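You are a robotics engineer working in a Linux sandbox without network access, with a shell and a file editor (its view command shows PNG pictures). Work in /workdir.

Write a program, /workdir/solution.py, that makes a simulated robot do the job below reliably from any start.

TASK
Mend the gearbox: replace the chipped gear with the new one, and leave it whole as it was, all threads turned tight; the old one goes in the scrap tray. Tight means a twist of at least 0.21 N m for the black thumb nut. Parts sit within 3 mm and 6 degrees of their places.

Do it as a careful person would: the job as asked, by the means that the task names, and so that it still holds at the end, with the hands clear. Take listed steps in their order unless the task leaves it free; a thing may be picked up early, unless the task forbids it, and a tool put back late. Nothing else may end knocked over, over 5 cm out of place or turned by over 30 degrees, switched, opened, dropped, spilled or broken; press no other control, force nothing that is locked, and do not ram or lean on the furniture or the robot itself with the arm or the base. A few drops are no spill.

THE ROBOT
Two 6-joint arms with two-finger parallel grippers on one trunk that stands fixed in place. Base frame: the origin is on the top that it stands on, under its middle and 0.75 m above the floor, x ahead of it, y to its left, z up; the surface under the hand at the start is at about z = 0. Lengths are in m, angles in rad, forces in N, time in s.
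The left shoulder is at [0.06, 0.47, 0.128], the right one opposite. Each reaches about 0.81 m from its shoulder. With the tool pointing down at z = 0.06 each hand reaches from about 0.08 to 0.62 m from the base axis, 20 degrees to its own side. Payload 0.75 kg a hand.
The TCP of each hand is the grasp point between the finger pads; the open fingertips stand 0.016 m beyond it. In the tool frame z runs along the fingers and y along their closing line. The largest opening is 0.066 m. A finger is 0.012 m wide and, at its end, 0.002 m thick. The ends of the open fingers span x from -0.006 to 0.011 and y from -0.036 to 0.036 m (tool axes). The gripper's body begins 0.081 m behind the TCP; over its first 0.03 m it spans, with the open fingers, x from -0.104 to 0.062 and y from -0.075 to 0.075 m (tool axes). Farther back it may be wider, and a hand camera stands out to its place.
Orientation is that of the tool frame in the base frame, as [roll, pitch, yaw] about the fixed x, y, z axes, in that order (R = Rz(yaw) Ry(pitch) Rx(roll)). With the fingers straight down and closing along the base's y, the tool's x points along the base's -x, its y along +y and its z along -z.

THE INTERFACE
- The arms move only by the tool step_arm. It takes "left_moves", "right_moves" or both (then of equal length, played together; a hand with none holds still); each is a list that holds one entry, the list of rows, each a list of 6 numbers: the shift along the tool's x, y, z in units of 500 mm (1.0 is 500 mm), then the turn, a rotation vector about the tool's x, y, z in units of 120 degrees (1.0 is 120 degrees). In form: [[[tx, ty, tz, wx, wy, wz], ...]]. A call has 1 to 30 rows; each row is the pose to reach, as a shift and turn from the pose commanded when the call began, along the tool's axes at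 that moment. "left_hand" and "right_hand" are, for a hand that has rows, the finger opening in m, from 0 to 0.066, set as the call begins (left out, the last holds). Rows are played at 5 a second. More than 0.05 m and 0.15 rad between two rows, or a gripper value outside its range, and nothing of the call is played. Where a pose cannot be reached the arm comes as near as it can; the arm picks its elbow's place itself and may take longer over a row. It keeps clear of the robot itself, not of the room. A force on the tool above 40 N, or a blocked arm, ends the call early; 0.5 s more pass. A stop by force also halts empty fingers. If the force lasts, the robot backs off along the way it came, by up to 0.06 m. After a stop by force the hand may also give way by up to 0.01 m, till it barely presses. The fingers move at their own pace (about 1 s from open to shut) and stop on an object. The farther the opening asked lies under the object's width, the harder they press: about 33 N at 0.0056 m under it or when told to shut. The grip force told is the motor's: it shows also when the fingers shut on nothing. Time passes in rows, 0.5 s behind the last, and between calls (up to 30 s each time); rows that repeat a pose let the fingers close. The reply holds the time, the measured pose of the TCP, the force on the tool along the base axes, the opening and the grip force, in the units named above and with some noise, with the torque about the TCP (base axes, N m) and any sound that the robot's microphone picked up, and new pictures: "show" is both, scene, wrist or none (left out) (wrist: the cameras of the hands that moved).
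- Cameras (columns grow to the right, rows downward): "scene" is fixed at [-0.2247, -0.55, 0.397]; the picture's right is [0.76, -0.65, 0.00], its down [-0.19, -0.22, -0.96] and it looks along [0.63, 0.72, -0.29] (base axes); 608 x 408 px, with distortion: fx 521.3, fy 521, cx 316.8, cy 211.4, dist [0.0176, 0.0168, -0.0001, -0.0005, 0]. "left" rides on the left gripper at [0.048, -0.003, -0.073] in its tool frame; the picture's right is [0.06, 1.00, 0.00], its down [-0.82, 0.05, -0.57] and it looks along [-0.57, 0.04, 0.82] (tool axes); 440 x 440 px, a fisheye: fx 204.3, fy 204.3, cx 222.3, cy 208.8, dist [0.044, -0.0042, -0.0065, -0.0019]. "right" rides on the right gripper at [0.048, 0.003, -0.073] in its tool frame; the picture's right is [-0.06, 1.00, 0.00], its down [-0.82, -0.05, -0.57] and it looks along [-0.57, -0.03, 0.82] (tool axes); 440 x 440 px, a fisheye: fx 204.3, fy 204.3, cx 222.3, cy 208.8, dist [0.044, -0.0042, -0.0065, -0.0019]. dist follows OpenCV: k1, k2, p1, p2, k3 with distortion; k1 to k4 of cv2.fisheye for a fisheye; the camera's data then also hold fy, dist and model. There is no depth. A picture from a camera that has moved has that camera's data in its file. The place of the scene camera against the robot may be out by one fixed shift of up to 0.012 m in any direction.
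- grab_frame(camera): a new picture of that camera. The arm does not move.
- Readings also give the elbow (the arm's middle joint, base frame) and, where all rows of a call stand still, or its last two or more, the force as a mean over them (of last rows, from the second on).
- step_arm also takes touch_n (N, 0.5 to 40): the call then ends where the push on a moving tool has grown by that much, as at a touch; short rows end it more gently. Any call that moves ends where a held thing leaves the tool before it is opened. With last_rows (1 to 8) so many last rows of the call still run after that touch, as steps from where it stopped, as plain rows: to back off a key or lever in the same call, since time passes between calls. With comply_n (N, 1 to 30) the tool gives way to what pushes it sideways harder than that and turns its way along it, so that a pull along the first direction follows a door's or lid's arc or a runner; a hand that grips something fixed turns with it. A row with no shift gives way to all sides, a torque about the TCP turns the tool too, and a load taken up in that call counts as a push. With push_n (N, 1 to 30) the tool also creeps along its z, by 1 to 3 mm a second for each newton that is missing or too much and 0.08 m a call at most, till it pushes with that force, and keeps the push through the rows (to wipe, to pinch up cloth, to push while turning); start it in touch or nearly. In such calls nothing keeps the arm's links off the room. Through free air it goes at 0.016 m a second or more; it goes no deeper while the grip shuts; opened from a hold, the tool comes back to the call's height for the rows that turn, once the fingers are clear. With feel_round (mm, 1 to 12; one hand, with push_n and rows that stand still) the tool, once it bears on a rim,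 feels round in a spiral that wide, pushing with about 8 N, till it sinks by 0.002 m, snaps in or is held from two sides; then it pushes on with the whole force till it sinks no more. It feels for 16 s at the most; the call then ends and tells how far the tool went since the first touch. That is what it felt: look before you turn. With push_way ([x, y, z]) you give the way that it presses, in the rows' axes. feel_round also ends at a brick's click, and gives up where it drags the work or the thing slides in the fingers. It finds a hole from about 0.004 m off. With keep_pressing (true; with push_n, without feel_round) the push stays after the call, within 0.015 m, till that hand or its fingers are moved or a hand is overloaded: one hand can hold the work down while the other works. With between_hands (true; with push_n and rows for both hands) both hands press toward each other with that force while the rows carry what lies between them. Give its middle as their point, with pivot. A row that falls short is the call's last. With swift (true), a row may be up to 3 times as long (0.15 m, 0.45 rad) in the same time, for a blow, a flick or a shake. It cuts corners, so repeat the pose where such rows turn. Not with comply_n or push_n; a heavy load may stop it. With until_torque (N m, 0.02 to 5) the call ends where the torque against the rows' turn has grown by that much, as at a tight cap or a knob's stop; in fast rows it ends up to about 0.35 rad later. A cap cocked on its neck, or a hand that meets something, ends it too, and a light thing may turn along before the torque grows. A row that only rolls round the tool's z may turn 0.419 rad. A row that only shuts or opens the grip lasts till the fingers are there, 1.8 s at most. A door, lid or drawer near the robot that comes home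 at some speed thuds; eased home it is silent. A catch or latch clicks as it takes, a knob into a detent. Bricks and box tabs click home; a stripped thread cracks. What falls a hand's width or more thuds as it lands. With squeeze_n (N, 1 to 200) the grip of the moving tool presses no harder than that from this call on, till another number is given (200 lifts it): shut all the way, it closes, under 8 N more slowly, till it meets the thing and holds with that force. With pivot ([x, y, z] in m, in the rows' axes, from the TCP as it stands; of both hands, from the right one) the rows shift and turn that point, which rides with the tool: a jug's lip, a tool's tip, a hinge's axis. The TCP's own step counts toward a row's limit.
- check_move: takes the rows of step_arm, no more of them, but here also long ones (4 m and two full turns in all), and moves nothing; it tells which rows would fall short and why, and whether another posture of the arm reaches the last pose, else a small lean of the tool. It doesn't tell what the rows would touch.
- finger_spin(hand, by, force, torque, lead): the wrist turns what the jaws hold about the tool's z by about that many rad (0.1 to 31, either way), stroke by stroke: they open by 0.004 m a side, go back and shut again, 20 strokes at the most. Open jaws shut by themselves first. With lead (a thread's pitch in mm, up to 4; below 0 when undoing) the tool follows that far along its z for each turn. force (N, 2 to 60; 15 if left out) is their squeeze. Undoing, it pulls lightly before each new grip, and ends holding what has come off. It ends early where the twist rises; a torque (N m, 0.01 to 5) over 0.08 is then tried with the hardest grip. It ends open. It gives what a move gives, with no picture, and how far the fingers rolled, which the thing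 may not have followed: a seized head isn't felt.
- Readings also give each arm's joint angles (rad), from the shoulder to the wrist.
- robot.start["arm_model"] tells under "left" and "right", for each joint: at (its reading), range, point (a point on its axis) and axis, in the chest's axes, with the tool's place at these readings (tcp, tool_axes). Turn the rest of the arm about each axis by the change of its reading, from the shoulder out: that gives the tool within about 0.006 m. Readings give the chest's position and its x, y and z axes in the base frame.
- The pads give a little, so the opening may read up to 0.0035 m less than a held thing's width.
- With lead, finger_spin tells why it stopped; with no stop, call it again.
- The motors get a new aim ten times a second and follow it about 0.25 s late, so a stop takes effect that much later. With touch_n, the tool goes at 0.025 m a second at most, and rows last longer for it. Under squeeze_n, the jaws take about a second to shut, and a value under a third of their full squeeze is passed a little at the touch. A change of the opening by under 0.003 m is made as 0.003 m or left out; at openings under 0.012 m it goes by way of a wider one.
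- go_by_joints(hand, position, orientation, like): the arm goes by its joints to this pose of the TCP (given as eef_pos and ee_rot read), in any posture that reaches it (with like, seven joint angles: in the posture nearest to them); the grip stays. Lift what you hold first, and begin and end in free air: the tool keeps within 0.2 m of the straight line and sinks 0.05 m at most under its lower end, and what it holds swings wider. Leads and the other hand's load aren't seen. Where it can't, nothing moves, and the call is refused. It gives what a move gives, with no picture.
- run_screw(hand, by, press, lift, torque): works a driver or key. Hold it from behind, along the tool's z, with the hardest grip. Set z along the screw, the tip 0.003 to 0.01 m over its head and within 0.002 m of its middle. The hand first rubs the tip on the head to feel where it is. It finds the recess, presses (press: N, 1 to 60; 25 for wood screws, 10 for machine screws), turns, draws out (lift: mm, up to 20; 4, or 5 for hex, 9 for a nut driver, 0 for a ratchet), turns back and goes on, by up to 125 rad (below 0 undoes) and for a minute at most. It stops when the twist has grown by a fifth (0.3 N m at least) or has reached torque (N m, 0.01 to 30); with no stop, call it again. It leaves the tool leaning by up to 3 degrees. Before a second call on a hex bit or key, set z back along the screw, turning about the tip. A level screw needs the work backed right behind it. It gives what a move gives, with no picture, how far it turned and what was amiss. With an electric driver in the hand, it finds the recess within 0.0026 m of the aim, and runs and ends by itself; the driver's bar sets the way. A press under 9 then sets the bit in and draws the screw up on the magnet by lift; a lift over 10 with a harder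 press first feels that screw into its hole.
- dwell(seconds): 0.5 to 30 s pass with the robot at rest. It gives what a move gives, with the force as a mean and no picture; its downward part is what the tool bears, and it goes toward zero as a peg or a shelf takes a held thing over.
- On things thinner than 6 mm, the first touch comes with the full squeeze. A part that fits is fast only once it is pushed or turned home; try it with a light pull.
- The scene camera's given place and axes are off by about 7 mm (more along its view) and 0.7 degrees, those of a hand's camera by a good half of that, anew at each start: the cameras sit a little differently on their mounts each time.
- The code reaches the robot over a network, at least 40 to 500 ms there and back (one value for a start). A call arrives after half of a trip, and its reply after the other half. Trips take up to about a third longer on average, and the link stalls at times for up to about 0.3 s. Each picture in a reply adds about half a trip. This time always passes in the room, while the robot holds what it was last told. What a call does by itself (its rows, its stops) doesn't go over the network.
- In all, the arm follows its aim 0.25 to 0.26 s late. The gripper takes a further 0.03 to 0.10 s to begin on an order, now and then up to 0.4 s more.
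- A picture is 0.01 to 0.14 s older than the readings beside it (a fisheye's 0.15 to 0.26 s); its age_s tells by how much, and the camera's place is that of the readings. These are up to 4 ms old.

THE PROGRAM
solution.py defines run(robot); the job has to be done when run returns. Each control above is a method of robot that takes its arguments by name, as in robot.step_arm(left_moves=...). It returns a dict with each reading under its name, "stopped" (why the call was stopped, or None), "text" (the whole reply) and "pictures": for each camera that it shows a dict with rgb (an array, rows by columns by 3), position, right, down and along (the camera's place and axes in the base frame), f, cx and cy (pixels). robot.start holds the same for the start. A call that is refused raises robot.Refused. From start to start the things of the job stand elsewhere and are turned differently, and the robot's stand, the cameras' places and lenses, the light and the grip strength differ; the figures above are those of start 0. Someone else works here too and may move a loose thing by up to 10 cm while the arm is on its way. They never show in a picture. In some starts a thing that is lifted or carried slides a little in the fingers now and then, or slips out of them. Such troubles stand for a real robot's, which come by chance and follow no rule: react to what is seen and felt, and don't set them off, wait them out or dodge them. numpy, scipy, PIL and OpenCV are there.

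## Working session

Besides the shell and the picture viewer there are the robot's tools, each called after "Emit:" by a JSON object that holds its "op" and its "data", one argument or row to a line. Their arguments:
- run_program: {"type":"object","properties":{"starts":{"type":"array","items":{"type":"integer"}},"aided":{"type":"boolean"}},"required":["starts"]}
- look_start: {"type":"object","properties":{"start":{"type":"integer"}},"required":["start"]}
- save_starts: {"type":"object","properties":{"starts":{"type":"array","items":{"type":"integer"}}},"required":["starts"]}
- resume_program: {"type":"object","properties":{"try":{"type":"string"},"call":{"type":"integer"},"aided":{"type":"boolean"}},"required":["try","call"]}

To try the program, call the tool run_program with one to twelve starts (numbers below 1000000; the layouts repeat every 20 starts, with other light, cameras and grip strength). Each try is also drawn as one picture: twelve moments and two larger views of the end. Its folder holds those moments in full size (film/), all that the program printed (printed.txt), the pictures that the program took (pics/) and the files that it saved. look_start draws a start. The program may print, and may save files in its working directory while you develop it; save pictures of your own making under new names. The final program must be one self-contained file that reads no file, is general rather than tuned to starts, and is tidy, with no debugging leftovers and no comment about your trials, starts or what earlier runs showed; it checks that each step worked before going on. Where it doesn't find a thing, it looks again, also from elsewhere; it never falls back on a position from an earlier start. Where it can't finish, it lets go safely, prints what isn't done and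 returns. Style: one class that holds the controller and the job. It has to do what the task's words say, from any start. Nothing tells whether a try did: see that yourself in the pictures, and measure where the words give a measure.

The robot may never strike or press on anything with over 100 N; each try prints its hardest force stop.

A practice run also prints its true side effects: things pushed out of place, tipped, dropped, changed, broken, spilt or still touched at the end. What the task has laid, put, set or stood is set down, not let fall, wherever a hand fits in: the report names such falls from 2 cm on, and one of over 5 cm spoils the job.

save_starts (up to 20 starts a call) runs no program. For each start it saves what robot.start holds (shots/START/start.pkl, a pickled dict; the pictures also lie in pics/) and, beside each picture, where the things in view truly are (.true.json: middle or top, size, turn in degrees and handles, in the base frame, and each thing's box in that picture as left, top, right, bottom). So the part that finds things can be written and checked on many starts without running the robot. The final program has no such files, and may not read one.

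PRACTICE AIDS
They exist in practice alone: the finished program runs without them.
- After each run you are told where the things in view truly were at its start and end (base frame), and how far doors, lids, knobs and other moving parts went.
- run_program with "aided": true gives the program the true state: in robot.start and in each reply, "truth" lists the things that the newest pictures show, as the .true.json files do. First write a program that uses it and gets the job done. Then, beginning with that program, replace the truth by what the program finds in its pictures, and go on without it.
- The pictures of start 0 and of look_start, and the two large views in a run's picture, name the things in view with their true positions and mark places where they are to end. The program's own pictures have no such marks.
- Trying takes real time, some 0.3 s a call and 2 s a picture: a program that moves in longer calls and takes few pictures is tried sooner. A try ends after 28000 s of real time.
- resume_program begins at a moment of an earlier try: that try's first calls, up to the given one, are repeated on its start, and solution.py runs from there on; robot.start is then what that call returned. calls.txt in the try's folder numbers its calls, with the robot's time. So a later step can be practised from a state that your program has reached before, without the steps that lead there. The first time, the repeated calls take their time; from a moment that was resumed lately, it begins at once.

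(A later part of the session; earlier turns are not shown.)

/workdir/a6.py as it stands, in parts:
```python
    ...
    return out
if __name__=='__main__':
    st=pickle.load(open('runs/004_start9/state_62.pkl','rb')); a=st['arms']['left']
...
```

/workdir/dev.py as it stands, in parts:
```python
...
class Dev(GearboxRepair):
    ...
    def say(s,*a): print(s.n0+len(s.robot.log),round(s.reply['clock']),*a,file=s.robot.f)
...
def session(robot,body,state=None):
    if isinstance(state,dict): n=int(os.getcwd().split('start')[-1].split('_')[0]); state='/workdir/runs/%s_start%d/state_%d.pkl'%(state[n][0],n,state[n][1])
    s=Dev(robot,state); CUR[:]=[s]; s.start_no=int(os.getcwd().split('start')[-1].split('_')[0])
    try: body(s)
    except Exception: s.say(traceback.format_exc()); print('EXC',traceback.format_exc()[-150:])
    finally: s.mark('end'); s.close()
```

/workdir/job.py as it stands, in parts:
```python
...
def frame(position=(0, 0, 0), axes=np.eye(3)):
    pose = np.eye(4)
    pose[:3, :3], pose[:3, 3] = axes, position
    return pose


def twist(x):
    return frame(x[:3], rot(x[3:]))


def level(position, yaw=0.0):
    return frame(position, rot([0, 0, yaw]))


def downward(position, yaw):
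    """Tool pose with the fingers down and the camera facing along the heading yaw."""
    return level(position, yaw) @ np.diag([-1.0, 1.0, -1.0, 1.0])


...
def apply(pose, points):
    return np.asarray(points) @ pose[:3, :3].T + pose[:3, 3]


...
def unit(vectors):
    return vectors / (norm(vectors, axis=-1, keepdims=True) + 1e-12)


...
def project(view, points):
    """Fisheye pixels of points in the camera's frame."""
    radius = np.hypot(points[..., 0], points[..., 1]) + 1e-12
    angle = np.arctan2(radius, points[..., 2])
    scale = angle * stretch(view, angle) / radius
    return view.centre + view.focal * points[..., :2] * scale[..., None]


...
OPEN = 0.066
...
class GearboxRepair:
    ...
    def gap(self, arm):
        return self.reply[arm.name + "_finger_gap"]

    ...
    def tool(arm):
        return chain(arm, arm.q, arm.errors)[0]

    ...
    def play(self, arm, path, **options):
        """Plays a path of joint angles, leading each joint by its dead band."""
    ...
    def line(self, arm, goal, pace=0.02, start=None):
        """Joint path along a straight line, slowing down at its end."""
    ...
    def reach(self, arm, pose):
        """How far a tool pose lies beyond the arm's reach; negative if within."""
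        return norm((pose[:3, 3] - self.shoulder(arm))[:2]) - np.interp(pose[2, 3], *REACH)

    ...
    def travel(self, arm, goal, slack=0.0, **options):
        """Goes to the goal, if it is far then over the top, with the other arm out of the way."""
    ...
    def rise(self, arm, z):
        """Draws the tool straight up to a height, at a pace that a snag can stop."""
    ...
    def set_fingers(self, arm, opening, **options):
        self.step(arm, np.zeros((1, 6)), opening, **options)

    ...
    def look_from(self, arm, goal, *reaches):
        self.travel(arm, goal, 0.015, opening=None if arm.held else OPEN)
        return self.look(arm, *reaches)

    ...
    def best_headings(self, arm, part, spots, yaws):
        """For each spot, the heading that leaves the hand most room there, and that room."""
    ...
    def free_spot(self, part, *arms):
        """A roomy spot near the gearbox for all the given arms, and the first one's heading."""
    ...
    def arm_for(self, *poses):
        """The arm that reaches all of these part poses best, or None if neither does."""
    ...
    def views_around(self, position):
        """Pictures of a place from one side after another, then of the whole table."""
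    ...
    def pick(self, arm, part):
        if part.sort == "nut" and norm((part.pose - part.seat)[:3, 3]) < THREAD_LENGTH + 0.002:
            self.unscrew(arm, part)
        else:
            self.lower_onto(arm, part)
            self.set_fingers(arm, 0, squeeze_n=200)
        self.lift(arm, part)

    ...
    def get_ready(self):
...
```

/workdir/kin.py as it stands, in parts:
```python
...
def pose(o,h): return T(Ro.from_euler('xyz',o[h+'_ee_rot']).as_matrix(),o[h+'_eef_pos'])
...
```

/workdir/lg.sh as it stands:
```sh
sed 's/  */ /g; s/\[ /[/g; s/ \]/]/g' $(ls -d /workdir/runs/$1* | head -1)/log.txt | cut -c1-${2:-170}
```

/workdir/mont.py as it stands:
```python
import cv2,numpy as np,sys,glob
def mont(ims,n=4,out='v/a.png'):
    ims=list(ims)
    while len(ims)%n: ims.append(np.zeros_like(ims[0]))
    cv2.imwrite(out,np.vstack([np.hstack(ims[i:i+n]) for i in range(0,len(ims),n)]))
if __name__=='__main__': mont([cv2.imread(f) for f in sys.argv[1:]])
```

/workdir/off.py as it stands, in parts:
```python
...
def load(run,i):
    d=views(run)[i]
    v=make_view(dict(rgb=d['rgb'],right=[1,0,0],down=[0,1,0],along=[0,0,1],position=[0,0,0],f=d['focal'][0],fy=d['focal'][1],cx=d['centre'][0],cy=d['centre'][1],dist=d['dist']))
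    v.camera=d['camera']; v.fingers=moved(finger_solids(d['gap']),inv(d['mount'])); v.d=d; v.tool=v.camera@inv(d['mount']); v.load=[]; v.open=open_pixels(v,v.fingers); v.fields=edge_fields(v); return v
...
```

Emit:
{"op": "run_program", "data": {
  "starts": [309,315]
}}

```text
start 309: the program ran to its end; ended at 1615 s after 825 calls; force stops 0; side effects: none; picture: runs/018_start309/film.png
truly, at the start (base frame, m): twenty-eight-tooth gear middle [0.29, -0.002, 0.043], turned 96.0 degrees; sixteen-tooth gear middle [0.29, 0.042, 0.043], turned -90.0 degrees; new gear middle [0.464, 0.286, 0.007], turned -129.0 degrees; nineteen-tooth gear middle [0.29, 0.042, 0.056], turned -90.0 degrees; twenty-two-tooth gear middle [0.29, -0.002, 0.069], turned 98.0 degrees; twenty-two-tooth gear middle [0.29, 0.042, 0.069], turned -90.0 degrees; nineteen-tooth gear middle [0.29, -0.002, 0.082], turned 99.0 degrees; hub gear middle [0.29, 0.042, 0.088], turned -90.0 degrees; bronze collar middle [0.29, -0.002, 0.095], turned -90.0 degrees; end plate middle [0.29, 0.02, 0.106], turned -90.0 degrees; black thumb nut middle [0.29, 0.112, 0.118], turned -90.0 degrees; black thumb nut middle [0.29, -0.072, 0.118], turned -90.0 degrees; chipped gear middle [0.29, -0.002, 0.056], turned 97.0 degrees; scrap tray top [0.366, -0.236, 0.004], turned -77.0 degrees; scrap tray middle [0.366, -0.236, 0.016], turned -77.0 degrees; packing card middle [0.36, 0.28, 0.003], turned -87.0 degrees
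truly, at the end (base frame, m): twenty-eight-tooth gear middle [0.29, -0.002, 0.043], turned 96.0 degrees; sixteen-tooth gear middle [0.29, 0.042, 0.043], turned -90.0 degrees; new gear middle [0.29, -0.002, 0.056], turned 155.0 degrees; nineteen-tooth gear middle [0.29, 0.042, 0.056], turned -90.0 degrees; twenty-two-tooth gear middle [0.29, -0.002, 0.069], turned 99.0 degrees; twenty-two-tooth gear middle [0.29, 0.042, 0.069], turned -91.0 degrees; nineteen-tooth gear middle [0.13, 0.17, 0.017], turned 105.0 degrees; hub gear middle [0.156, 0.277, 0.013], turned -56.0 degrees; bronze collar middle [0.117, 0.066, 0.006], turned 0.0 degrees; end plate middle [0.172, 0.195, 0.005], turned -150.0 degrees; black thumb nut middle [0.181, 0.092, 0.008], turned 134.0 degrees; black thumb nut middle [0.179, -0.084, 0.008], turned -33.0 degrees; chipped gear middle [0.367, -0.235, 0.011], turned 17.0 degrees; scrap tray top [0.366, -0.236, 0.004], turned -77.0 degrees; packing card middle [0.36, 0.28, 0.003], turned -87.0 degrees; scrap tray middle [0.366, -0.236, 0.016], turned -77.0 degrees
Trying again: the left thumb nut does not show in the fingers.
Trying again: the nineteen-tooth gear slipped out of the fingers.
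Trying again: the nineteen-tooth gear is nowhere to be seen.
Trying again: the nineteen-tooth gear is nowhere to be seen.
Trying again: the nineteen-tooth gear is nowhere to be seen.
Trying again: the nineteen-tooth gear is nowhere to be seen.
Stopped: the nineteen-tooth gear is nowhere to be seen. Not done: put on the nineteen-tooth gear, put on the hub gear, put on the bronze collar, put on the end plate, put on the right thumb nut, put on the left thumb nut

start 315: the program ran to its end; ended at 1510 s after 747 calls; force stops 0; side effects: none; picture: runs/018_start315/film.png
truly, at the start (base frame, m): twenty-eight-tooth gear middle [0.34, 0.048, 0.043], turned 96.0 degrees; sixteen-tooth gear middle [0.34, 0.092, 0.043], turned -90.0 degrees; new gear middle [0.445, 0.213, 0.007], turned 5.0 degrees; nineteen-tooth gear middle [0.34, 0.092, 0.056], turned -90.0 degrees; twenty-two-tooth gear middle [0.34, 0.048, 0.069], turned 98.0 degrees; twenty-two-tooth gear middle [0.34, 0.092, 0.069], turned -90.0 degrees; nineteen-tooth gear middle [0.34, 0.048, 0.082], turned 99.0 degrees; hub gear middle [0.34, 0.092, 0.088], turned -90.0 degrees; end plate middle [0.34, 0.07, 0.106], turned -90.0 degrees; black thumb nut middle [0.34, 0.162, 0.118], turned -90.0 degrees; black thumb nut middle [0.34, -0.022, 0.118], turned -90.0 degrees; chipped gear middle [0.34, 0.048, 0.056], turned 97.0 degrees; scrap tray top [0.537, -0.209, 0.004], turned -88.0 degrees; scrap tray middle [0.537, -0.209, 0.016], turned -88.0 degrees; packing card middle [0.41, 0.33, 0.003], turned -87.0 degrees; leaflet middle [0.642, 0.139, 0.133], turned -94.0 degrees
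truly, at the end (base frame, m): twenty-eight-tooth gear middle [0.34, 0.048, 0.043], turned 96.0 degrees; sixteen-tooth gear middle [0.34, 0.092, 0.043], turned -90.0 degrees; new gear middle [0.34, 0.048, 0.056], turned -89.0 degrees; nineteen-tooth gear middle [0.34, 0.092, 0.056], turned -91.0 degrees; twenty-two-tooth gear middle [0.34, 0.048, 0.069], turned 98.0 degrees; twenty-two-tooth gear middle [0.34, 0.092, 0.069], turned -90.0 degrees; nineteen-tooth gear middle [0.34, 0.048, 0.082], turned 100.0 degrees; hub gear middle [0.34, 0.092, 0.088], turned -91.0 degrees; end plate middle [0.34, 0.07, 0.106], turned -90.0 degrees; black thumb nut middle [0.34, 0.162, 0.118], turned -13.0 degrees; black thumb nut middle [0.34, -0.022, 0.118], turned -41.0 degrees; chipped gear middle [0.537, -0.208, 0.011], turned -1.0 degrees; scrap tray top [0.537, -0.207, 0.004], turned -88.0 degrees; packing card middle [0.41, 0.33, 0.003], turned -87.0 degrees
Trying again: the nineteen-tooth gear slipped out of the fingers.
The gearbox is mended.
```

```bash
cd /workdir
cat > drops.py <<'E'
from dev import *
def tname(p): return 'black thumb nut' if 'nut' in p.name else p.name.replace('left ','').replace('right ','')
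def true_of(s,p):
    T=[t for t in s.robot.truth if t['name']==tname(p) and 'centre' in t]
    twin=[o for o in s.parts if o is not p and (tname(o)==tname(p) or (o is s.fixed_gear and p.teeth==19))]
    T=[t for t in T if all(norm(np.array(t['centre'])-s.g-apply(o.pose,[0,0,o.height/2]))>.009 for o in twin)]
    return dict(T[0],c=np.array(T[0]['centre'])-s.g) if T else None
def drop(s,arm,goal,rng,pitch):
    s.rise(arm,.16); p=arm.held; t=s.tool(arm); k=rng.uniform(0,1)**1.3
    a=t.copy(); a[:2,3]+=(goal[:2]-t[:2,3])*k; a[2,3]=.17; a=a@twist([0,0,0,0,pitch,0])
    s.travel(arm,a); way=unit(goal[:2]-t[:2,3])
    p.pose=s.tool(arm)@arm.grip; arm.held=None
    s.play(arm,s.line(arm,frame([*(way*.05),0])@a,.02),opening=s.gap(arm)+.006)
def collect(s):
    rng=np.random.default_rng(s.start_no); s.get_ready(); R=[]; good=set(p.name for p in s.parts)
    st=s.stack
    for p in st+[st[4],st[0],st[1],st[3],s.new_gear]:
        if p.name not in good: continue
        try:
            arm=s.arm_for(p.pose); was=p.fitted; s.pick(arm,p); pitch=rng.uniform(-.5,.5)*(rng.random()<.5)
            drop(s,arm,s.free_spot(p,arm)[0] if was else p.seat[:3,3],rng,pitch)
        except RuntimeError as e:
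            s.say('skip',e); s.active.held=None; s.set_fingers(s.active,OPEN); s.rise(s.active,.16); continue
        r=dict(name=p.name,last=p.pose.copy(),pitch=pitch,views=[],true=None,parts=[(o.name,o.pose,o.fitted) for o in s.parts])
        for k,vs in enumerate(s.views_around(p.pose[:3,3])):
            r['views']+=[v.id for v in vs]; r['true']=true_of(s,p) or r['true']
            if k==2: break
        good.discard(p.name); t=r['true']
        if t:
            c=t['c']; p.pose=frame(c-[0,0,.0125 if 'hub' in p.name else p.height/2])
            if p.sort=='plate': p.pose=level(p.pose[:3,3],np.radians(t['yaw']+90))
            arm=s.arm_for(p.pose); y,room=s.best_headings(arm,p,c[None,:2],np.arange(-12,12)*np.pi/12)
            if c[2]>-.01 and s.reach(arm,p.pose)<0:
                r['close']=s.look_from(arm,downward([*c[:2],min(.17,c[2]+.06+.06*(room[0]<-.002 and norm(c[:2])<.16))],y[0])).id
            if t['tilt']<3 and c[2]<.015 and room[0]>.002: good.add(p.name)
        s.say('DROP',p.name,r['last'][:3,3]*1e3,round(pitch,2),t and (t['c']*1e3,t['tilt'])); R.append(r); pickle.dump(R,open('drops.pkl','wb'))
E
cat > solution.py <<'E'
import sys; sys.path.insert(0,'/workdir')
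from drops import *
def run(robot): session(robot,collect)
E
python3 -c "import drops"; grep -c . runs/018_start309/calls.txt
```

```text
825
```

Emit:
{"op": "run_program", "data": {
  "starts": [401,402,403,404,405,407,409,412],
  "aided": true
}}

```text
start 401: the program ran to its end; ended at 294 s after 155 calls; force stops 0; side effects: none; picture: runs/019_start401/film.png
truly, at the start (base frame, m): twenty-eight-tooth gear middle [0.24, 0.098, 0.043], turned 96.0 degrees; sixteen-tooth gear middle [0.24, 0.142, 0.043], turned -90.0 degrees; new gear middle [0.382, 0.426, 0.013], turned 116.0 degrees; nineteen-tooth gear middle [0.24, 0.142, 0.056], turned -90.0 degrees; twenty-two-tooth gear middle [0.24, 0.098, 0.069], turned 98.0 degrees; twenty-two-tooth gear middle [0.24, 0.142, 0.069], turned -90.0 degrees; nineteen-tooth gear middle [0.24, 0.098, 0.082], turned 99.0 degrees; hub gear middle [0.24, 0.142, 0.088], turned -90.0 degrees; end plate middle [0.24, 0.12, 0.106], turned -90.0 degrees; black thumb nut middle [0.24, 0.212, 0.118], turned -90.0 degrees; black thumb nut middle [0.24, 0.028, 0.118], turned -90.0 degrees; chipped gear middle [0.24, 0.098, 0.056], turned 97.0 degrees; scrap tray top [0.313, -0.222, 0.004], turned -108.0 degrees; packing card middle [0.336, 0.401, 0.003], turned -122.0 degrees; scrap tray middle [0.313, -0.222, 0.016], turned -108.0 degrees; leaflet middle [0.544, 0.088, 0.133], turned -95.0 degrees
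truly, at the end (base frame, m): twenty-eight-tooth gear middle [0.24, 0.098, 0.043], turned 96.0 degrees; sixteen-tooth gear middle [0.24, 0.142, 0.043], turned -90.0 degrees; new gear middle [0.382, 0.426, 0.013], turned 116.0 degrees; nineteen-tooth gear middle [0.24, 0.142, 0.056], turned -90.0 degrees; twenty-two-tooth gear middle [0.24, 0.098, 0.069], turned 98.0 degrees; twenty-two-tooth gear middle [0.24, 0.142, 0.069], turned -90.0 degrees; nineteen-tooth gear middle [0.24, 0.098, 0.082], turned 99.0 degrees; hub gear middle [0.24, 0.142, 0.088], turned -90.0 degrees; end plate middle [0.24, 0.12, 0.106], turned -90.0 degrees; black thumb nut middle [0.032, 0.063, 0.008], turned 153.0 degrees; black thumb nut middle [0.24, 0.028, 0.118], turned -90.0 degrees; chipped gear middle [0.24, 0.098, 0.056], turned 97.0 degrees; scrap tray middle [0.313, -0.222, 0.016], turned -108.0 degrees
EXC dir/job.py", line 854, in travel
    raise RuntimeError(f"the {arm.name} arm is held up on its way")
RuntimeError: the left arm is held up on its way

start 402: the program ran to its end; ended at 815 s after 383 calls; force stops 0; side effects: gear chipped was dropped, not set down; gear left3 was dropped, not set down; gear plate was dropped, not set down; gear left4 was dropped, not set down; gear right3 was dropped, not set down; picture: runs/019_start402/film.png
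truly, at the start (base frame, m): twenty-eight-tooth gear middle [0.29, 0.048, 0.043], turned 96.0 degrees; sixteen-tooth gear middle [0.29, 0.092, 0.043], turned -90.0 degrees; new gear middle [0.12, 0.203, 0.007], turned -127.0 degrees; nineteen-tooth gear middle [0.29, 0.092, 0.056], turned -90.0 degrees; twenty-two-tooth gear middle [0.29, 0.048, 0.069], turned 98.0 degrees; twenty-two-tooth gear middle [0.29, 0.092, 0.069], turned -90.0 degrees; nineteen-tooth gear middle [0.29, 0.048, 0.082], turned 99.0 degrees; hub gear middle [0.29, 0.092, 0.088], turned -90.0 degrees; end plate middle [0.29, 0.07, 0.106], turned -90.0 degrees; black thumb nut middle [0.29, 0.162, 0.118], turned -90.0 degrees; black thumb nut middle [0.29, -0.022, 0.118], turned -90.0 degrees; chipped gear middle [0.29, 0.048, 0.056], turned 97.0 degrees; scrap tray top [0.306, -0.206, 0.004], turned -103.0 degrees; scrap tray middle [0.306, -0.206, 0.016], turned -103.0 degrees; leaflet middle [0.539, 0.107, 0.133], turned -88.0 degrees; packing card middle [0.36, 0.33, 0.003], turned -87.0 degrees
truly, at the end (base frame, m):

start 403: the program ran to its end; ended at 636 s after 321 calls; force stops 12, the hardest at 50 N; side effects: none; picture: runs/019_start403/film.png
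truly, at the start (base frame, m): twenty-eight-tooth gear middle [0.34, 0.098, 0.043], turned 96.0 degrees; new gear middle [0.437, 0.167, 0.007], turned -176.0 degrees; nineteen-tooth gear middle [0.34, 0.142, 0.056], turned -90.0 degrees; twenty-two-tooth gear middle [0.34, 0.098, 0.069], turned 98.0 degrees; twenty-two-tooth gear middle [0.34, 0.142, 0.069], turned -90.0 degrees; nineteen-tooth gear middle [0.34, 0.098, 0.082], turned 99.0 degrees; hub gear middle [0.34, 0.142, 0.088], turned -90.0 degrees; end plate middle [0.34, 0.12, 0.106], turned -90.0 degrees; black thumb nut middle [0.34, 0.212, 0.118], turned -90.0 degrees; black thumb nut middle [0.34, 0.028, 0.118], turned -90.0 degrees; chipped gear middle [0.34, 0.098, 0.056], turned 97.0 degrees; scrap tray top [0.458, -0.18, 0.004], turned -109.0 degrees; scrap tray middle [0.458, -0.18, 0.016], turned -109.0 degrees; leaflet middle [0.588, 0.254, 0.133], turned -89.0 degrees; packing card middle [0.41, 0.38, 0.003], turned -87.0 degrees
truly, at the end (base frame, m):

start 404: the program ran to its end; ended at 1056 s after 492 calls; force stops 0; side effects: gear right4 on the floor; gear chipped was dropped, not set down; gear right2 was dropped, not set down; gear right4 was dropped, not set down; gear right3 was dropped, not set down; gear left4 was dropped, not set down; picture: runs/019_start404/film.png
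truly, at the start (base frame, m): twenty-eight-tooth gear middle [0.24, 0.098, 0.043], turned 96.0 degrees; sixteen-tooth gear middle [0.24, 0.142, 0.043], turned -90.0 degrees; new gear middle [0.171, 0.322, 0.007], turned -84.0 degrees; nineteen-tooth gear middle [0.24, 0.142, 0.056], turned -90.0 degrees; twenty-two-tooth gear middle [0.24, 0.098, 0.069], turned 98.0 degrees; twenty-two-tooth gear middle [0.24, 0.142, 0.069], turned -90.0 degrees; nineteen-tooth gear middle [0.24, 0.098, 0.082], turned 99.0 degrees; hub gear middle [0.24, 0.142, 0.088], turned -90.0 degrees; end plate middle [0.24, 0.12, 0.106], turned -90.0 degrees; black thumb nut middle [0.24, 0.212, 0.118], turned -90.0 degrees; black thumb nut middle [0.24, 0.028, 0.118], turned -90.0 degrees; chipped gear middle [0.24, 0.098, 0.056], turned 97.0 degrees; scrap tray top [0.237, -0.159, 0.004], turned -86.0 degrees; scrap tray middle [0.237, -0.159, 0.016], turned -86.0 degrees; leaflet middle [0.53, 0.069, 0.133], turned -90.0 degrees; packing card middle [0.31, 0.38, 0.003], turned -87.0 degrees
truly, at the end (base frame, m): twenty-eight-tooth gear middle [0.24, 0.098, 0.043], turned 96.0 degrees; sixteen-tooth gear middle [0.24, 0.142, 0.043], turned -92.0 degrees; new gear middle [0.186, 0.311, 0.007], turned -83.0 degrees; nineteen-tooth gear middle [0.24, 0.142, 0.056], turned -93.0 degrees; twenty-two-tooth gear middle [0.118, 0.12, 0.017], turned 15.0 degrees; twenty-two-tooth gear middle [0.115, 0.181, 0.007], turned -2.0 degrees; hub gear middle [0.411, 0.212, 0.013], turned 64.0 degrees; bronze collar middle [0.083, 0.121, 0.006], turned -76.0 degrees; end plate middle [0.131, 0.093, 0.013], turned -111.0 degrees; black thumb nut middle [0.088, 0.343, 0.008], turned -46.0 degrees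; black thumb nut middle [0.16, 0.082, 0.008], turned -169.0 degrees; chipped gear middle [0.094, 0.244, 0.007], turned -10.0 degrees; scrap tray top [0.237, -0.159, 0.004], turned -86.0 degrees; packing card middle [0.31, 0.38, 0.003], turned -87.0 degrees; scrap tray middle [0.237, -0.159, 0.016], turned -86.0 degrees; leaflet middle [0.537, 0.068, 0.133], turned -91.0 degrees

start 405: the program ran to its end; ended at 648 s after 297 calls; force stops 0; side effects: gear nut0 on the floor; picture: runs/019_start405/film.png
truly, at the start (base frame, m): twenty-eight-tooth gear middle [0.34, 0.048, 0.043], turned 96.0 degrees; new gear middle [0.422, 0.474, 0.007], turned -126.0 degrees; twenty-two-tooth gear middle [0.34, 0.048, 0.069], turned 98.0 degrees; twenty-two-tooth gear middle [0.34, 0.092, 0.069], turned -90.0 degrees; nineteen-tooth gear middle [0.34, 0.048, 0.082], turned 99.0 degrees; hub gear middle [0.34, 0.092, 0.088], turned -90.0 degrees; end plate middle [0.34, 0.07, 0.106], turned -90.0 degrees; black thumb nut middle [0.34, 0.162, 0.118], turned -90.0 degrees; black thumb nut middle [0.34, -0.022, 0.118], turned -90.0 degrees; chipped gear middle [0.34, 0.048, 0.056], turned 97.0 degrees; scrap tray top [0.472, -0.25, 0.004], turned -56.0 degrees; scrap tray middle [0.472, -0.25, 0.016], turned -56.0 degrees; packing card middle [0.41, 0.33, 0.003], turned -87.0 degrees; leaflet middle [0.615, 0.074, 0.133], turned -92.0 degrees
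truly, at the end (base frame, m): 
EXC "/workdir/job.py", line 877, in rise
    raise RuntimeError(f"the {arm.name} hand does not come free")
RuntimeError: the left hand does not come free

start 407: the program ran to its end; ended at 826 s after 403 calls; force stops 0; side effects: gear chipped was dropped, not set down; gear right3 was dropped, not set down; gear left4 was dropped, not set down; gear right2 was dropped, not set down; gear right4 was dropped, not set down; picture: runs/019_start407/film.png
truly, at the start (base frame, m): twenty-eight-tooth gear middle [0.34, -0.002, 0.043], turned 96.0 degrees; sixteen-tooth gear middle [0.34, 0.042, 0.043], turned -90.0 degrees; new gear middle [0.425, 0.304, 0.013], turned -46.0 degrees; nineteen-tooth gear middle [0.34, 0.042, 0.056], turned -90.0 degrees; twenty-two-tooth gear middle [0.34, -0.002, 0.069], turned 98.0 degrees; twenty-two-tooth gear middle [0.34, 0.042, 0.069], turned -90.0 degrees; nineteen-tooth gear middle [0.34, -0.002, 0.082], turned 99.0 degrees; hub gear middle [0.34, 0.042, 0.088], turned -90.0 degrees; bronze collar middle [0.34, -0.002, 0.095], turned -90.0 degrees; end plate middle [0.34, 0.02, 0.106], turned -90.0 degrees; black thumb nut middle [0.34, 0.112, 0.118], turned -90.0 degrees; black thumb nut middle [0.34, -0.072, 0.118], turned -90.0 degrees; chipped gear middle [0.34, -0.002, 0.056], turned 97.0 degrees; scrap tray top [0.426, -0.235, 0.004], turned -102.0 degrees; scrap tray middle [0.426, -0.235, 0.016], turned -102.0 degrees; packing card middle [0.371, 0.291, 0.003], turned -52.0 degrees
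truly, at the end (base frame, m):

start 409: the program ran to its end; ended at 914 s after 466 calls; force stops 0; side effects: gear chipped was dropped, not set down; gear right3 was dropped, not set down; gear plate was dropped, not set down; gear left4 was dropped, not set down; gear right2 was dropped, not set down; gear right4 was dropped, not set down; picture: runs/019_start409/film.png
truly, at the start (base frame, m): twenty-eight-tooth gear middle [0.29, -0.002, 0.043], turned 96.0 degrees; new gear middle [0.464, 0.286, 0.007], turned -129.0 degrees; twenty-two-tooth gear middle [0.29, -0.002, 0.069], turned 98.0 degrees; nineteen-tooth gear middle [0.29, -0.002, 0.082], turned 99.0 degrees; hub gear middle [0.29, 0.042, 0.088], turned -90.0 degrees; end plate middle [0.29, 0.02, 0.106], turned -90.0 degrees; black thumb nut middle [0.29, 0.112, 0.118], turned -90.0 degrees; black thumb nut middle [0.29, -0.072, 0.118], turned -90.0 degrees; chipped gear middle [0.29, -0.002, 0.056], turned 97.0 degrees; scrap tray top [0.366, -0.236, 0.004], turned -77.0 degrees; scrap tray middle [0.366, -0.236, 0.016], turned -77.0 degrees; packing card middle [0.36, 0.28, 0.003], turned -87.0 degrees; leaflet middle [0.597, 0.003, 0.133], turned -93.0 degrees
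truly, at the end (base frame, m): twenty-eight-tooth gear middle [0.29, -0.002, 0.043], turned 97.0 degrees; sixteen-tooth gear middle [0.29, 0.042, 0.043], turned -88.0 degrees; new gear middle [0.479, 0.084, 0.007], turned -61.0 degrees; nineteen-tooth gear middle [0.29, 0.042, 0.056], turned -92.0 degrees; twenty-two-tooth gear middle [0.152, 0.144, 0.007], turned 30.0 degrees; twenty-two-tooth gear middle [0.268, 0.072, 0.039], turned -87.0 degrees; nineteen-tooth gear middle [0.067, -0.03, 0.007], turned -175.0 degrees; hub gear middle [0.147, 0.097, 0.013], turned -177.0 degrees; bronze collar middle [0.229, 0.038, 0.016], turned -91.0 degrees; end plate middle [0.245, 0.134, 0.02], turned -128.0 degrees; black thumb nut middle [0.308, 0.169, 0.012], turned -115.0 degrees; black thumb nut middle [0.09, -0.083, 0.014], turned -35.0 degrees; chipped gear middle [0.191, 0.019, 0.007], turned 117.0 degrees; scrap tray top [0.366, -0.236, 0.004], turned -77.0 degrees; leaflet middle [0.601, 0.002, 0.133], turned -93.0 degrees; packing card middle [0.36, 0.28, 0.003], turned -87.0 degrees

start 412: the program ran to its end; ended at 736 s after 376 calls; force stops 0; side effects: gear right3 was dropped, not set down; gear plate was dropped, not set down; gear right4 was dropped, not set down; gear left3 was dropped, not set down; picture: runs/019_start412/film.png
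truly, at the start (base frame, m): twenty-eight-tooth gear middle [0.24, -0.002, 0.043], turned 96.0 degrees; sixteen-tooth gear middle [0.24, 0.042, 0.043], turned -90.0 degrees; new gear middle [0.451, 0.339, 0.007], turned -136.0 degrees; nineteen-tooth gear middle [0.24, 0.042, 0.056], turned -90.0 degrees; twenty-two-tooth gear middle [0.24, -0.002, 0.069], turned 98.0 degrees; twenty-two-tooth gear middle [0.24, 0.042, 0.069], turned -90.0 degrees; nineteen-tooth gear middle [0.24, -0.002, 0.082], turned 99.0 degrees; hub gear middle [0.24, 0.042, 0.088], turned -90.0 degrees; end plate middle [0.24, 0.02, 0.106], turned -90.0 degrees; black thumb nut middle [0.24, 0.112, 0.118], turned -90.0 degrees; black thumb nut middle [0.24, -0.072, 0.118], turned -90.0 degrees; chipped gear middle [0.24, -0.002, 0.056], turned 97.0 degrees; scrap tray top [0.201, -0.328, 0.004], turned -122.0 degrees; leaflet middle [0.521, -0.039, 0.133], turned -100.0 degrees; scrap tray middle [0.201, -0.328, 0.016], turned -122.0 degrees; packing card middle [0.31, 0.28, 0.003], turned -87.0 degrees
truly, at the end (base frame, m): twenty-eight-tooth gear middle [0.24, -0.002, 0.043], turned 96.0 degrees; sixteen-tooth gear middle [0.24, 0.042, 0.043], turned -90.0 degrees; new gear middle [0.451, 0.339, 0.007], turned -136.0 degrees; nineteen-tooth gear middle [0.24, 0.042, 0.056], turned -90.0 degrees; twenty-two-tooth gear middle [0.019, 0.078, 0.007], turned -149.0 degrees; twenty-two-tooth gear middle [0.105, 0.084, 0.012], turned -158.0 degrees; nineteen-tooth gear middle [0.049, 0.113, 0.007], turned 122.0 degrees; hub gear middle [0.137, 0.0, 0.013], turned 104.0 degrees; bronze collar middle [0.077, 0.015, 0.006], turned 83.0 degrees; end plate middle [0.129, 0.207, 0.005],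 turned -101.0 degrees; black thumb nut middle [0.059, -0.006, 0.008], turned -65.0 degrees; black thumb nut middle [0.165, -0.083, 0.014], turned 126.0 degrees; chipped gear middle [0.24, -0.002, 0.056], turned 97.0 degrees; scrap tray top [0.201, -0.328, 0.004], turned -122.0 degrees; scrap tray middle [0.201, -0.328, 0.016], turned -122.0 degrees; packing card middle [0.31, 0.28, 0.003], turned -87.0 degrees
EXC dir/job.py", line 854, in travel
    raise RuntimeError(f"the {arm.name} arm is held up on its way")
RuntimeError: the left arm is held up on its way
```

```bash
cd /workdir && cp job_v2.py solution.py; for d in runs/019_*; do echo "== ${d:14}"; sed 's/  */ /g; s/\[ /[/g' $d/log.txt | grep -E "DROP|skip" | sed 's/^[0-9]* [0-9]* //; s/DROP //; s/array//; s/twenty-two-tooth gear/22/; s/nineteen-tooth gear/19/; s/thumb //; s/bronze //; s/\.[0-9]\([],] \?\| \)/\1/g; s/[()]//g' | tr '\n' ';'; echo; done
```

```text
== 401

== 402
left nut [-18 81 153] -0 [-120., 148., 8.], 180;right nut [-1 -92 151] -0 None;end plate [-14 78 151] -0 None;collar [-122 0 152] 0 None;hub gear [-39 116 155] -0 None;19 [-1 -24. 149] 0 None;left 22 [-133 10 150] 0 None;right 22 [-63 161 156] -0.08 None;chipped gear [-48 -37 152] -0.29 None;skip the new gear is not where it was;
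== 403
left nut [-20 73 154] -0 [-56., 74., 18.], 180;right nut [-23 -72. 152] 0 [-102., -102., 8.], 180;end plate [-0 0 149] 0 [0., 0., 106.], 0;skip the fingers do not get down round the collar;skip the left hand does not come free;skip the 19 does not show in the fingers;skip the fingers missed the left 22;skip the fingers do not get down round the right 22;skip the left arm is held up on its way;skip the hub gear is not where it was;skip the fingers do not get down round the collar;skip the new gear is not where it was;
== 404
left nut [-19 75 153] -0 [-152., 223., 8.], 0;right nut [-31 -63 149. ] 0.06 [-88., -78., 8.], 0;end plate [-4 -5 155] -0.47 [-107., -18., 11.], 174;collar [-125 47 154] -0.38 [-143., -2., 6.], 0;hub gear [1 23 150] 0 [156., 137., 13.], 0;19 [-14 -9 151] -0.06 [-3985., -2717., -729.], 90;left 22 [-35 35 150] -0.11 [-75., 38., 25.], 5;right 22 [-28. 10 151] 0.28 [-98., -7., 23.], 5;chipped gear [-97 72 153] -0 [-146., 124., 7.], 180;hub gear [10 29. 153] -0.46 [171., 92., 13.], 0;right nut [-2 -89. 155] 0 [-80., -38., 8.], 180;skip the fingers do not get down round the collar;new gear [-72 201 149] 0.14 [-54., 191., 7.], 0;
== 405
left nut [-71 32. 153] 0.39 [-2833., 626., -735.], 90;right nut [-45 -103 148] 0 [-150., -2., 8.], 180;end plate [-4 5 147] -0 None;collar [-137 60 154. ] -0 None;hub gear [-6. 53 159] 0.33 None;skip the left arm is held up on its way; s.say'skip',e; s.active.held=None; s.set_fingerss.active,OPEN; s.rises.active,.16; continue;
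== 407
left nut [-108 29 155] -0.34 [-112., 97., 8.], 180;right nut [-20 -89 153. ] -0 [-278., -15., 14.], 90;end plate [-15 19 142] 0 None;collar [-149 59 150. ] -0 None;hub gear [-24. 109 153] 0 None;19 [-26 -4 145] -0.43 None;skip the left arm is held up on its way;right 22 [-64. 29 145] 0 None;chipped gear [-138 134 153] 0 None;new gear [69 214 150] -0.28 None;
== 409
left nut [-1 97. 154] -0.19 [18., 149., 12.], 158;right nut [1 -91 148] 0.37 [-223., -63., 14.], 90;end plate [-40 90 151] -0 [-51., 116., 21.], 180;collar [-60 14 148] 0 [-61., 15., 16.], 0;hub gear [-54 56 154] 0 [-203., 148., 13.], 0;19 [-15 2 145] -0.03 [-223., -50., 7.], 180;left 22 [-13 42 151] 0 [-22., 52., 39.], 0;right 22 [-82 107 157. ] 0.19 [-140., 125., 7.], 180;chipped gear [-82 9 144] 0.07 [-99., -1., 7.], 0;hub gear [-137 107 150] 0.08 [-143., 77., 13.], 0;new gear [27 27 149] 0.16 [189., 64., 7.], 180;
== 412
left nut [-11 96 152] 0 [-176., -18., 8.], 0;right nut [-112 -111 154] -0 [-75., -103., 14.], 90;end plate [-54 173 156] 0.13 None;collar [-111 67 150] -0 [-162., 3., 6.], 180;hub gear [-35 44 150] -0 [-103., -20., 13.], 0;19 [-154 104. 156] -0.11 [-149., 83., 13.], 22;left 22 [-48 55 152] 0.22 [-130., 64., 12.], 165;
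```

```bash
cd /workdir; ./lg.sh 019_start402 150 | awk '/DROP left thumb/{f=1} f' | grep -v stroke | head -16; ./lg.sh 019_start401 150 | tail -22 | head -8;  python3 - <<'E'
import glob,cv2
from mont import mont
f=sorted(glob.glob('runs/019_start402/film/*')); g=sorted(glob.glob('runs/019_start401/film/*'))
mont([cv2.resize(cv2.imread(x),(480,300)) for x in (f[7],f[-1],g[-1])],3)
E
```

```text
151 318 DROP left thumb nut [-18.6 81.6 153.6] -0.0 (array([-120., 148., 8.]), 180)
156 334 sight 37 right 0.99 424 [-0.2 0.2 -0.3]
156 334 match 37 right thumb 0.71 at [-0.1 -91.8 111.1] d [-0.1 0.2 0.1] tilt [-0.1 0.2] yaw 0.0 err [-0.1 0.2 0.3] tilt 0 yaw -90.0
163 343 lower_onto tip [-0.5 -91.8 118.4] lean [0.1 -0.2] yaw 89.8 gap 42.9 0.1 F [-0.5, -1.3, 3.3] [-0.2, 0.2, 0.02]
202 445 sight 38 right 0.96 263 [-0.9 0.1 0.4]
202 445 match 38 right thumb 0.58 at [-0.1 -91.7 144.2] d [0. 0.2 -0.9] tilt [-0.7 0.1] yaw 0.5 grip [0.4 -0.2 16.4] err [-1.1 0.3 -1.6] tilt 1 yaw -1
202 445 match 38 right thumb 0.59 at [-2.7 -92. 141.2] d [-2.7 -0. -3.9] tilt [2.6 -0.7] yaw 0.5 grip [-2.3 0.3 19.4] err [-3.4 -0.1 -4.6] tilt 1 yaw 
207 456 sight 39 right 1.0 288 [0.1 0.9 -0.]
210 463 sight 40 right 0.99 299 [0. -0.3 0.3]
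214 472 sight 41 right 0.99 335 [1. -0.5 -0.4]
214 472 DROP right thumb nut [-1.1 -92.8 151.6] -0.0 None
218 484 sight 42 left 0.97 498 [-0.4 -0.7 0.]
218 484 match 42 end plate 0.71 at [0.6 -0.1 99.4] d [0.6 -0.1 -1.6] tilt [-0.1 -0.2] yaw -0.2 
221 489 lower_onto tip [1.4 -3.3 106.6] lean [0.2 0.2] yaw -89.9 gap 63.0 0.1 F [1.5, -1.8, 4.8] [0.25, 0.21, 0.02]
225 494 sight 43 left 0.99 135 [-0.3 -0.8 0.8]
225 494 match 43 end plate 0.69 at [0.9 1.1 133.5] d [-0. 0.2 0.3] tilt [0.2 -1.] yaw -0.1 grip [3.9 -0. 20.2] 
136 260 stroke tip [0.1 91.8 116.7] lean [-0.4 0.1] yaw 57.1 gap 26.9 33.2 F [-2.4, 3.5, -0.3] [-0.18, -0.2, -0.03]
140 264 sight 32 left 0.86 273 [-0.1 0.8 0.4]
140 264 match 32 left thumb n 0.73 at [2.1 90.2 145.2] d [0.1 0.1 -0.3] tilt [-0.3 1.2] yaw 0.8 grip [-0.3 -0.1 14.5] err [0.1 0.3 -1.6] tilt 1 yaw -4
140 264 match 32 left thumb n 0.73 at [2.1 90.6 144.9] d [0.2 0.4 -0.7] tilt [0.3 0.5] yaw 0.8 grip [-0.6 0.1 14.9] err [0.2 0.6 -1.9] tilt 1 yaw -4.0
145 274 sight 33 left 0.95 296 [0. -0.3 0.3]
148 280 sight 34 left 1.0 261 [0.2 0.4 0.7]
152 289 sight 35 left 0.98 290 [-0.8 -0.6 -0.1]
155 294 Traceback (most recent call last):
```

View /workdir/v/a.png

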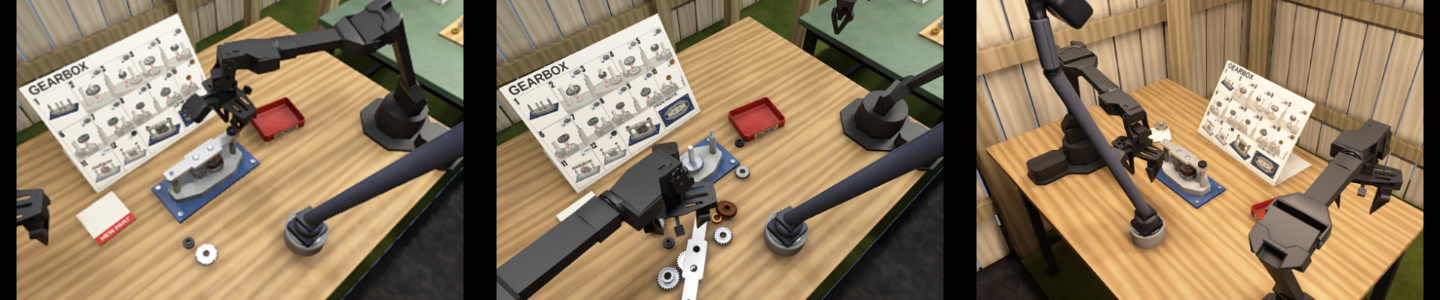

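```bash
cd /workdir && cat > dd.py <<'E'
from off import *
def cases():
    C=[]
    for d in sorted(glob.glob('runs/019_*')):
        if os.path.exists(d+'/drops.pkl'):
            for r in pickle.load(open(d+'/drops.pkl','rb')): C.append((os.path.basename(d),r))
    return C
def crop(v,c,rad,size=128,text=''):
    l=apply(inv(v.camera),c); p=project(v,l); k=size/2/(rad/norm(l)*204)
    im=cv2.warpAffine(v.rgb,np.array([[k,0,size/2-k*p[0]],[0,k,size/2-k*p[1]]]),(size,size),flags=cv2.INTER_CUBIC); im=(255*np.clip(im/255,0,1)**.7).astype(np.uint8)[...,::-1].copy()
    cv2.putText(im,text,(2,12),0,.42,(255,0,255)); return im
if __name__=='__main__':
    ims=[]
    for k,(run,r) in enumerate(cases()):
        t=r['true']
        if t and 'close' in r and ('nut' in r['name'] or 3<t['tilt']<177):
            ims+=[crop(load(run,i),t['c'],.03 if 'nut' in r['name'] else .045,110,f"{k} {t['tilt']}") for i in r['views']+[r['close']]]
    mont(ims,12)
E
python3 dd.py
```

```text
(no output)
```

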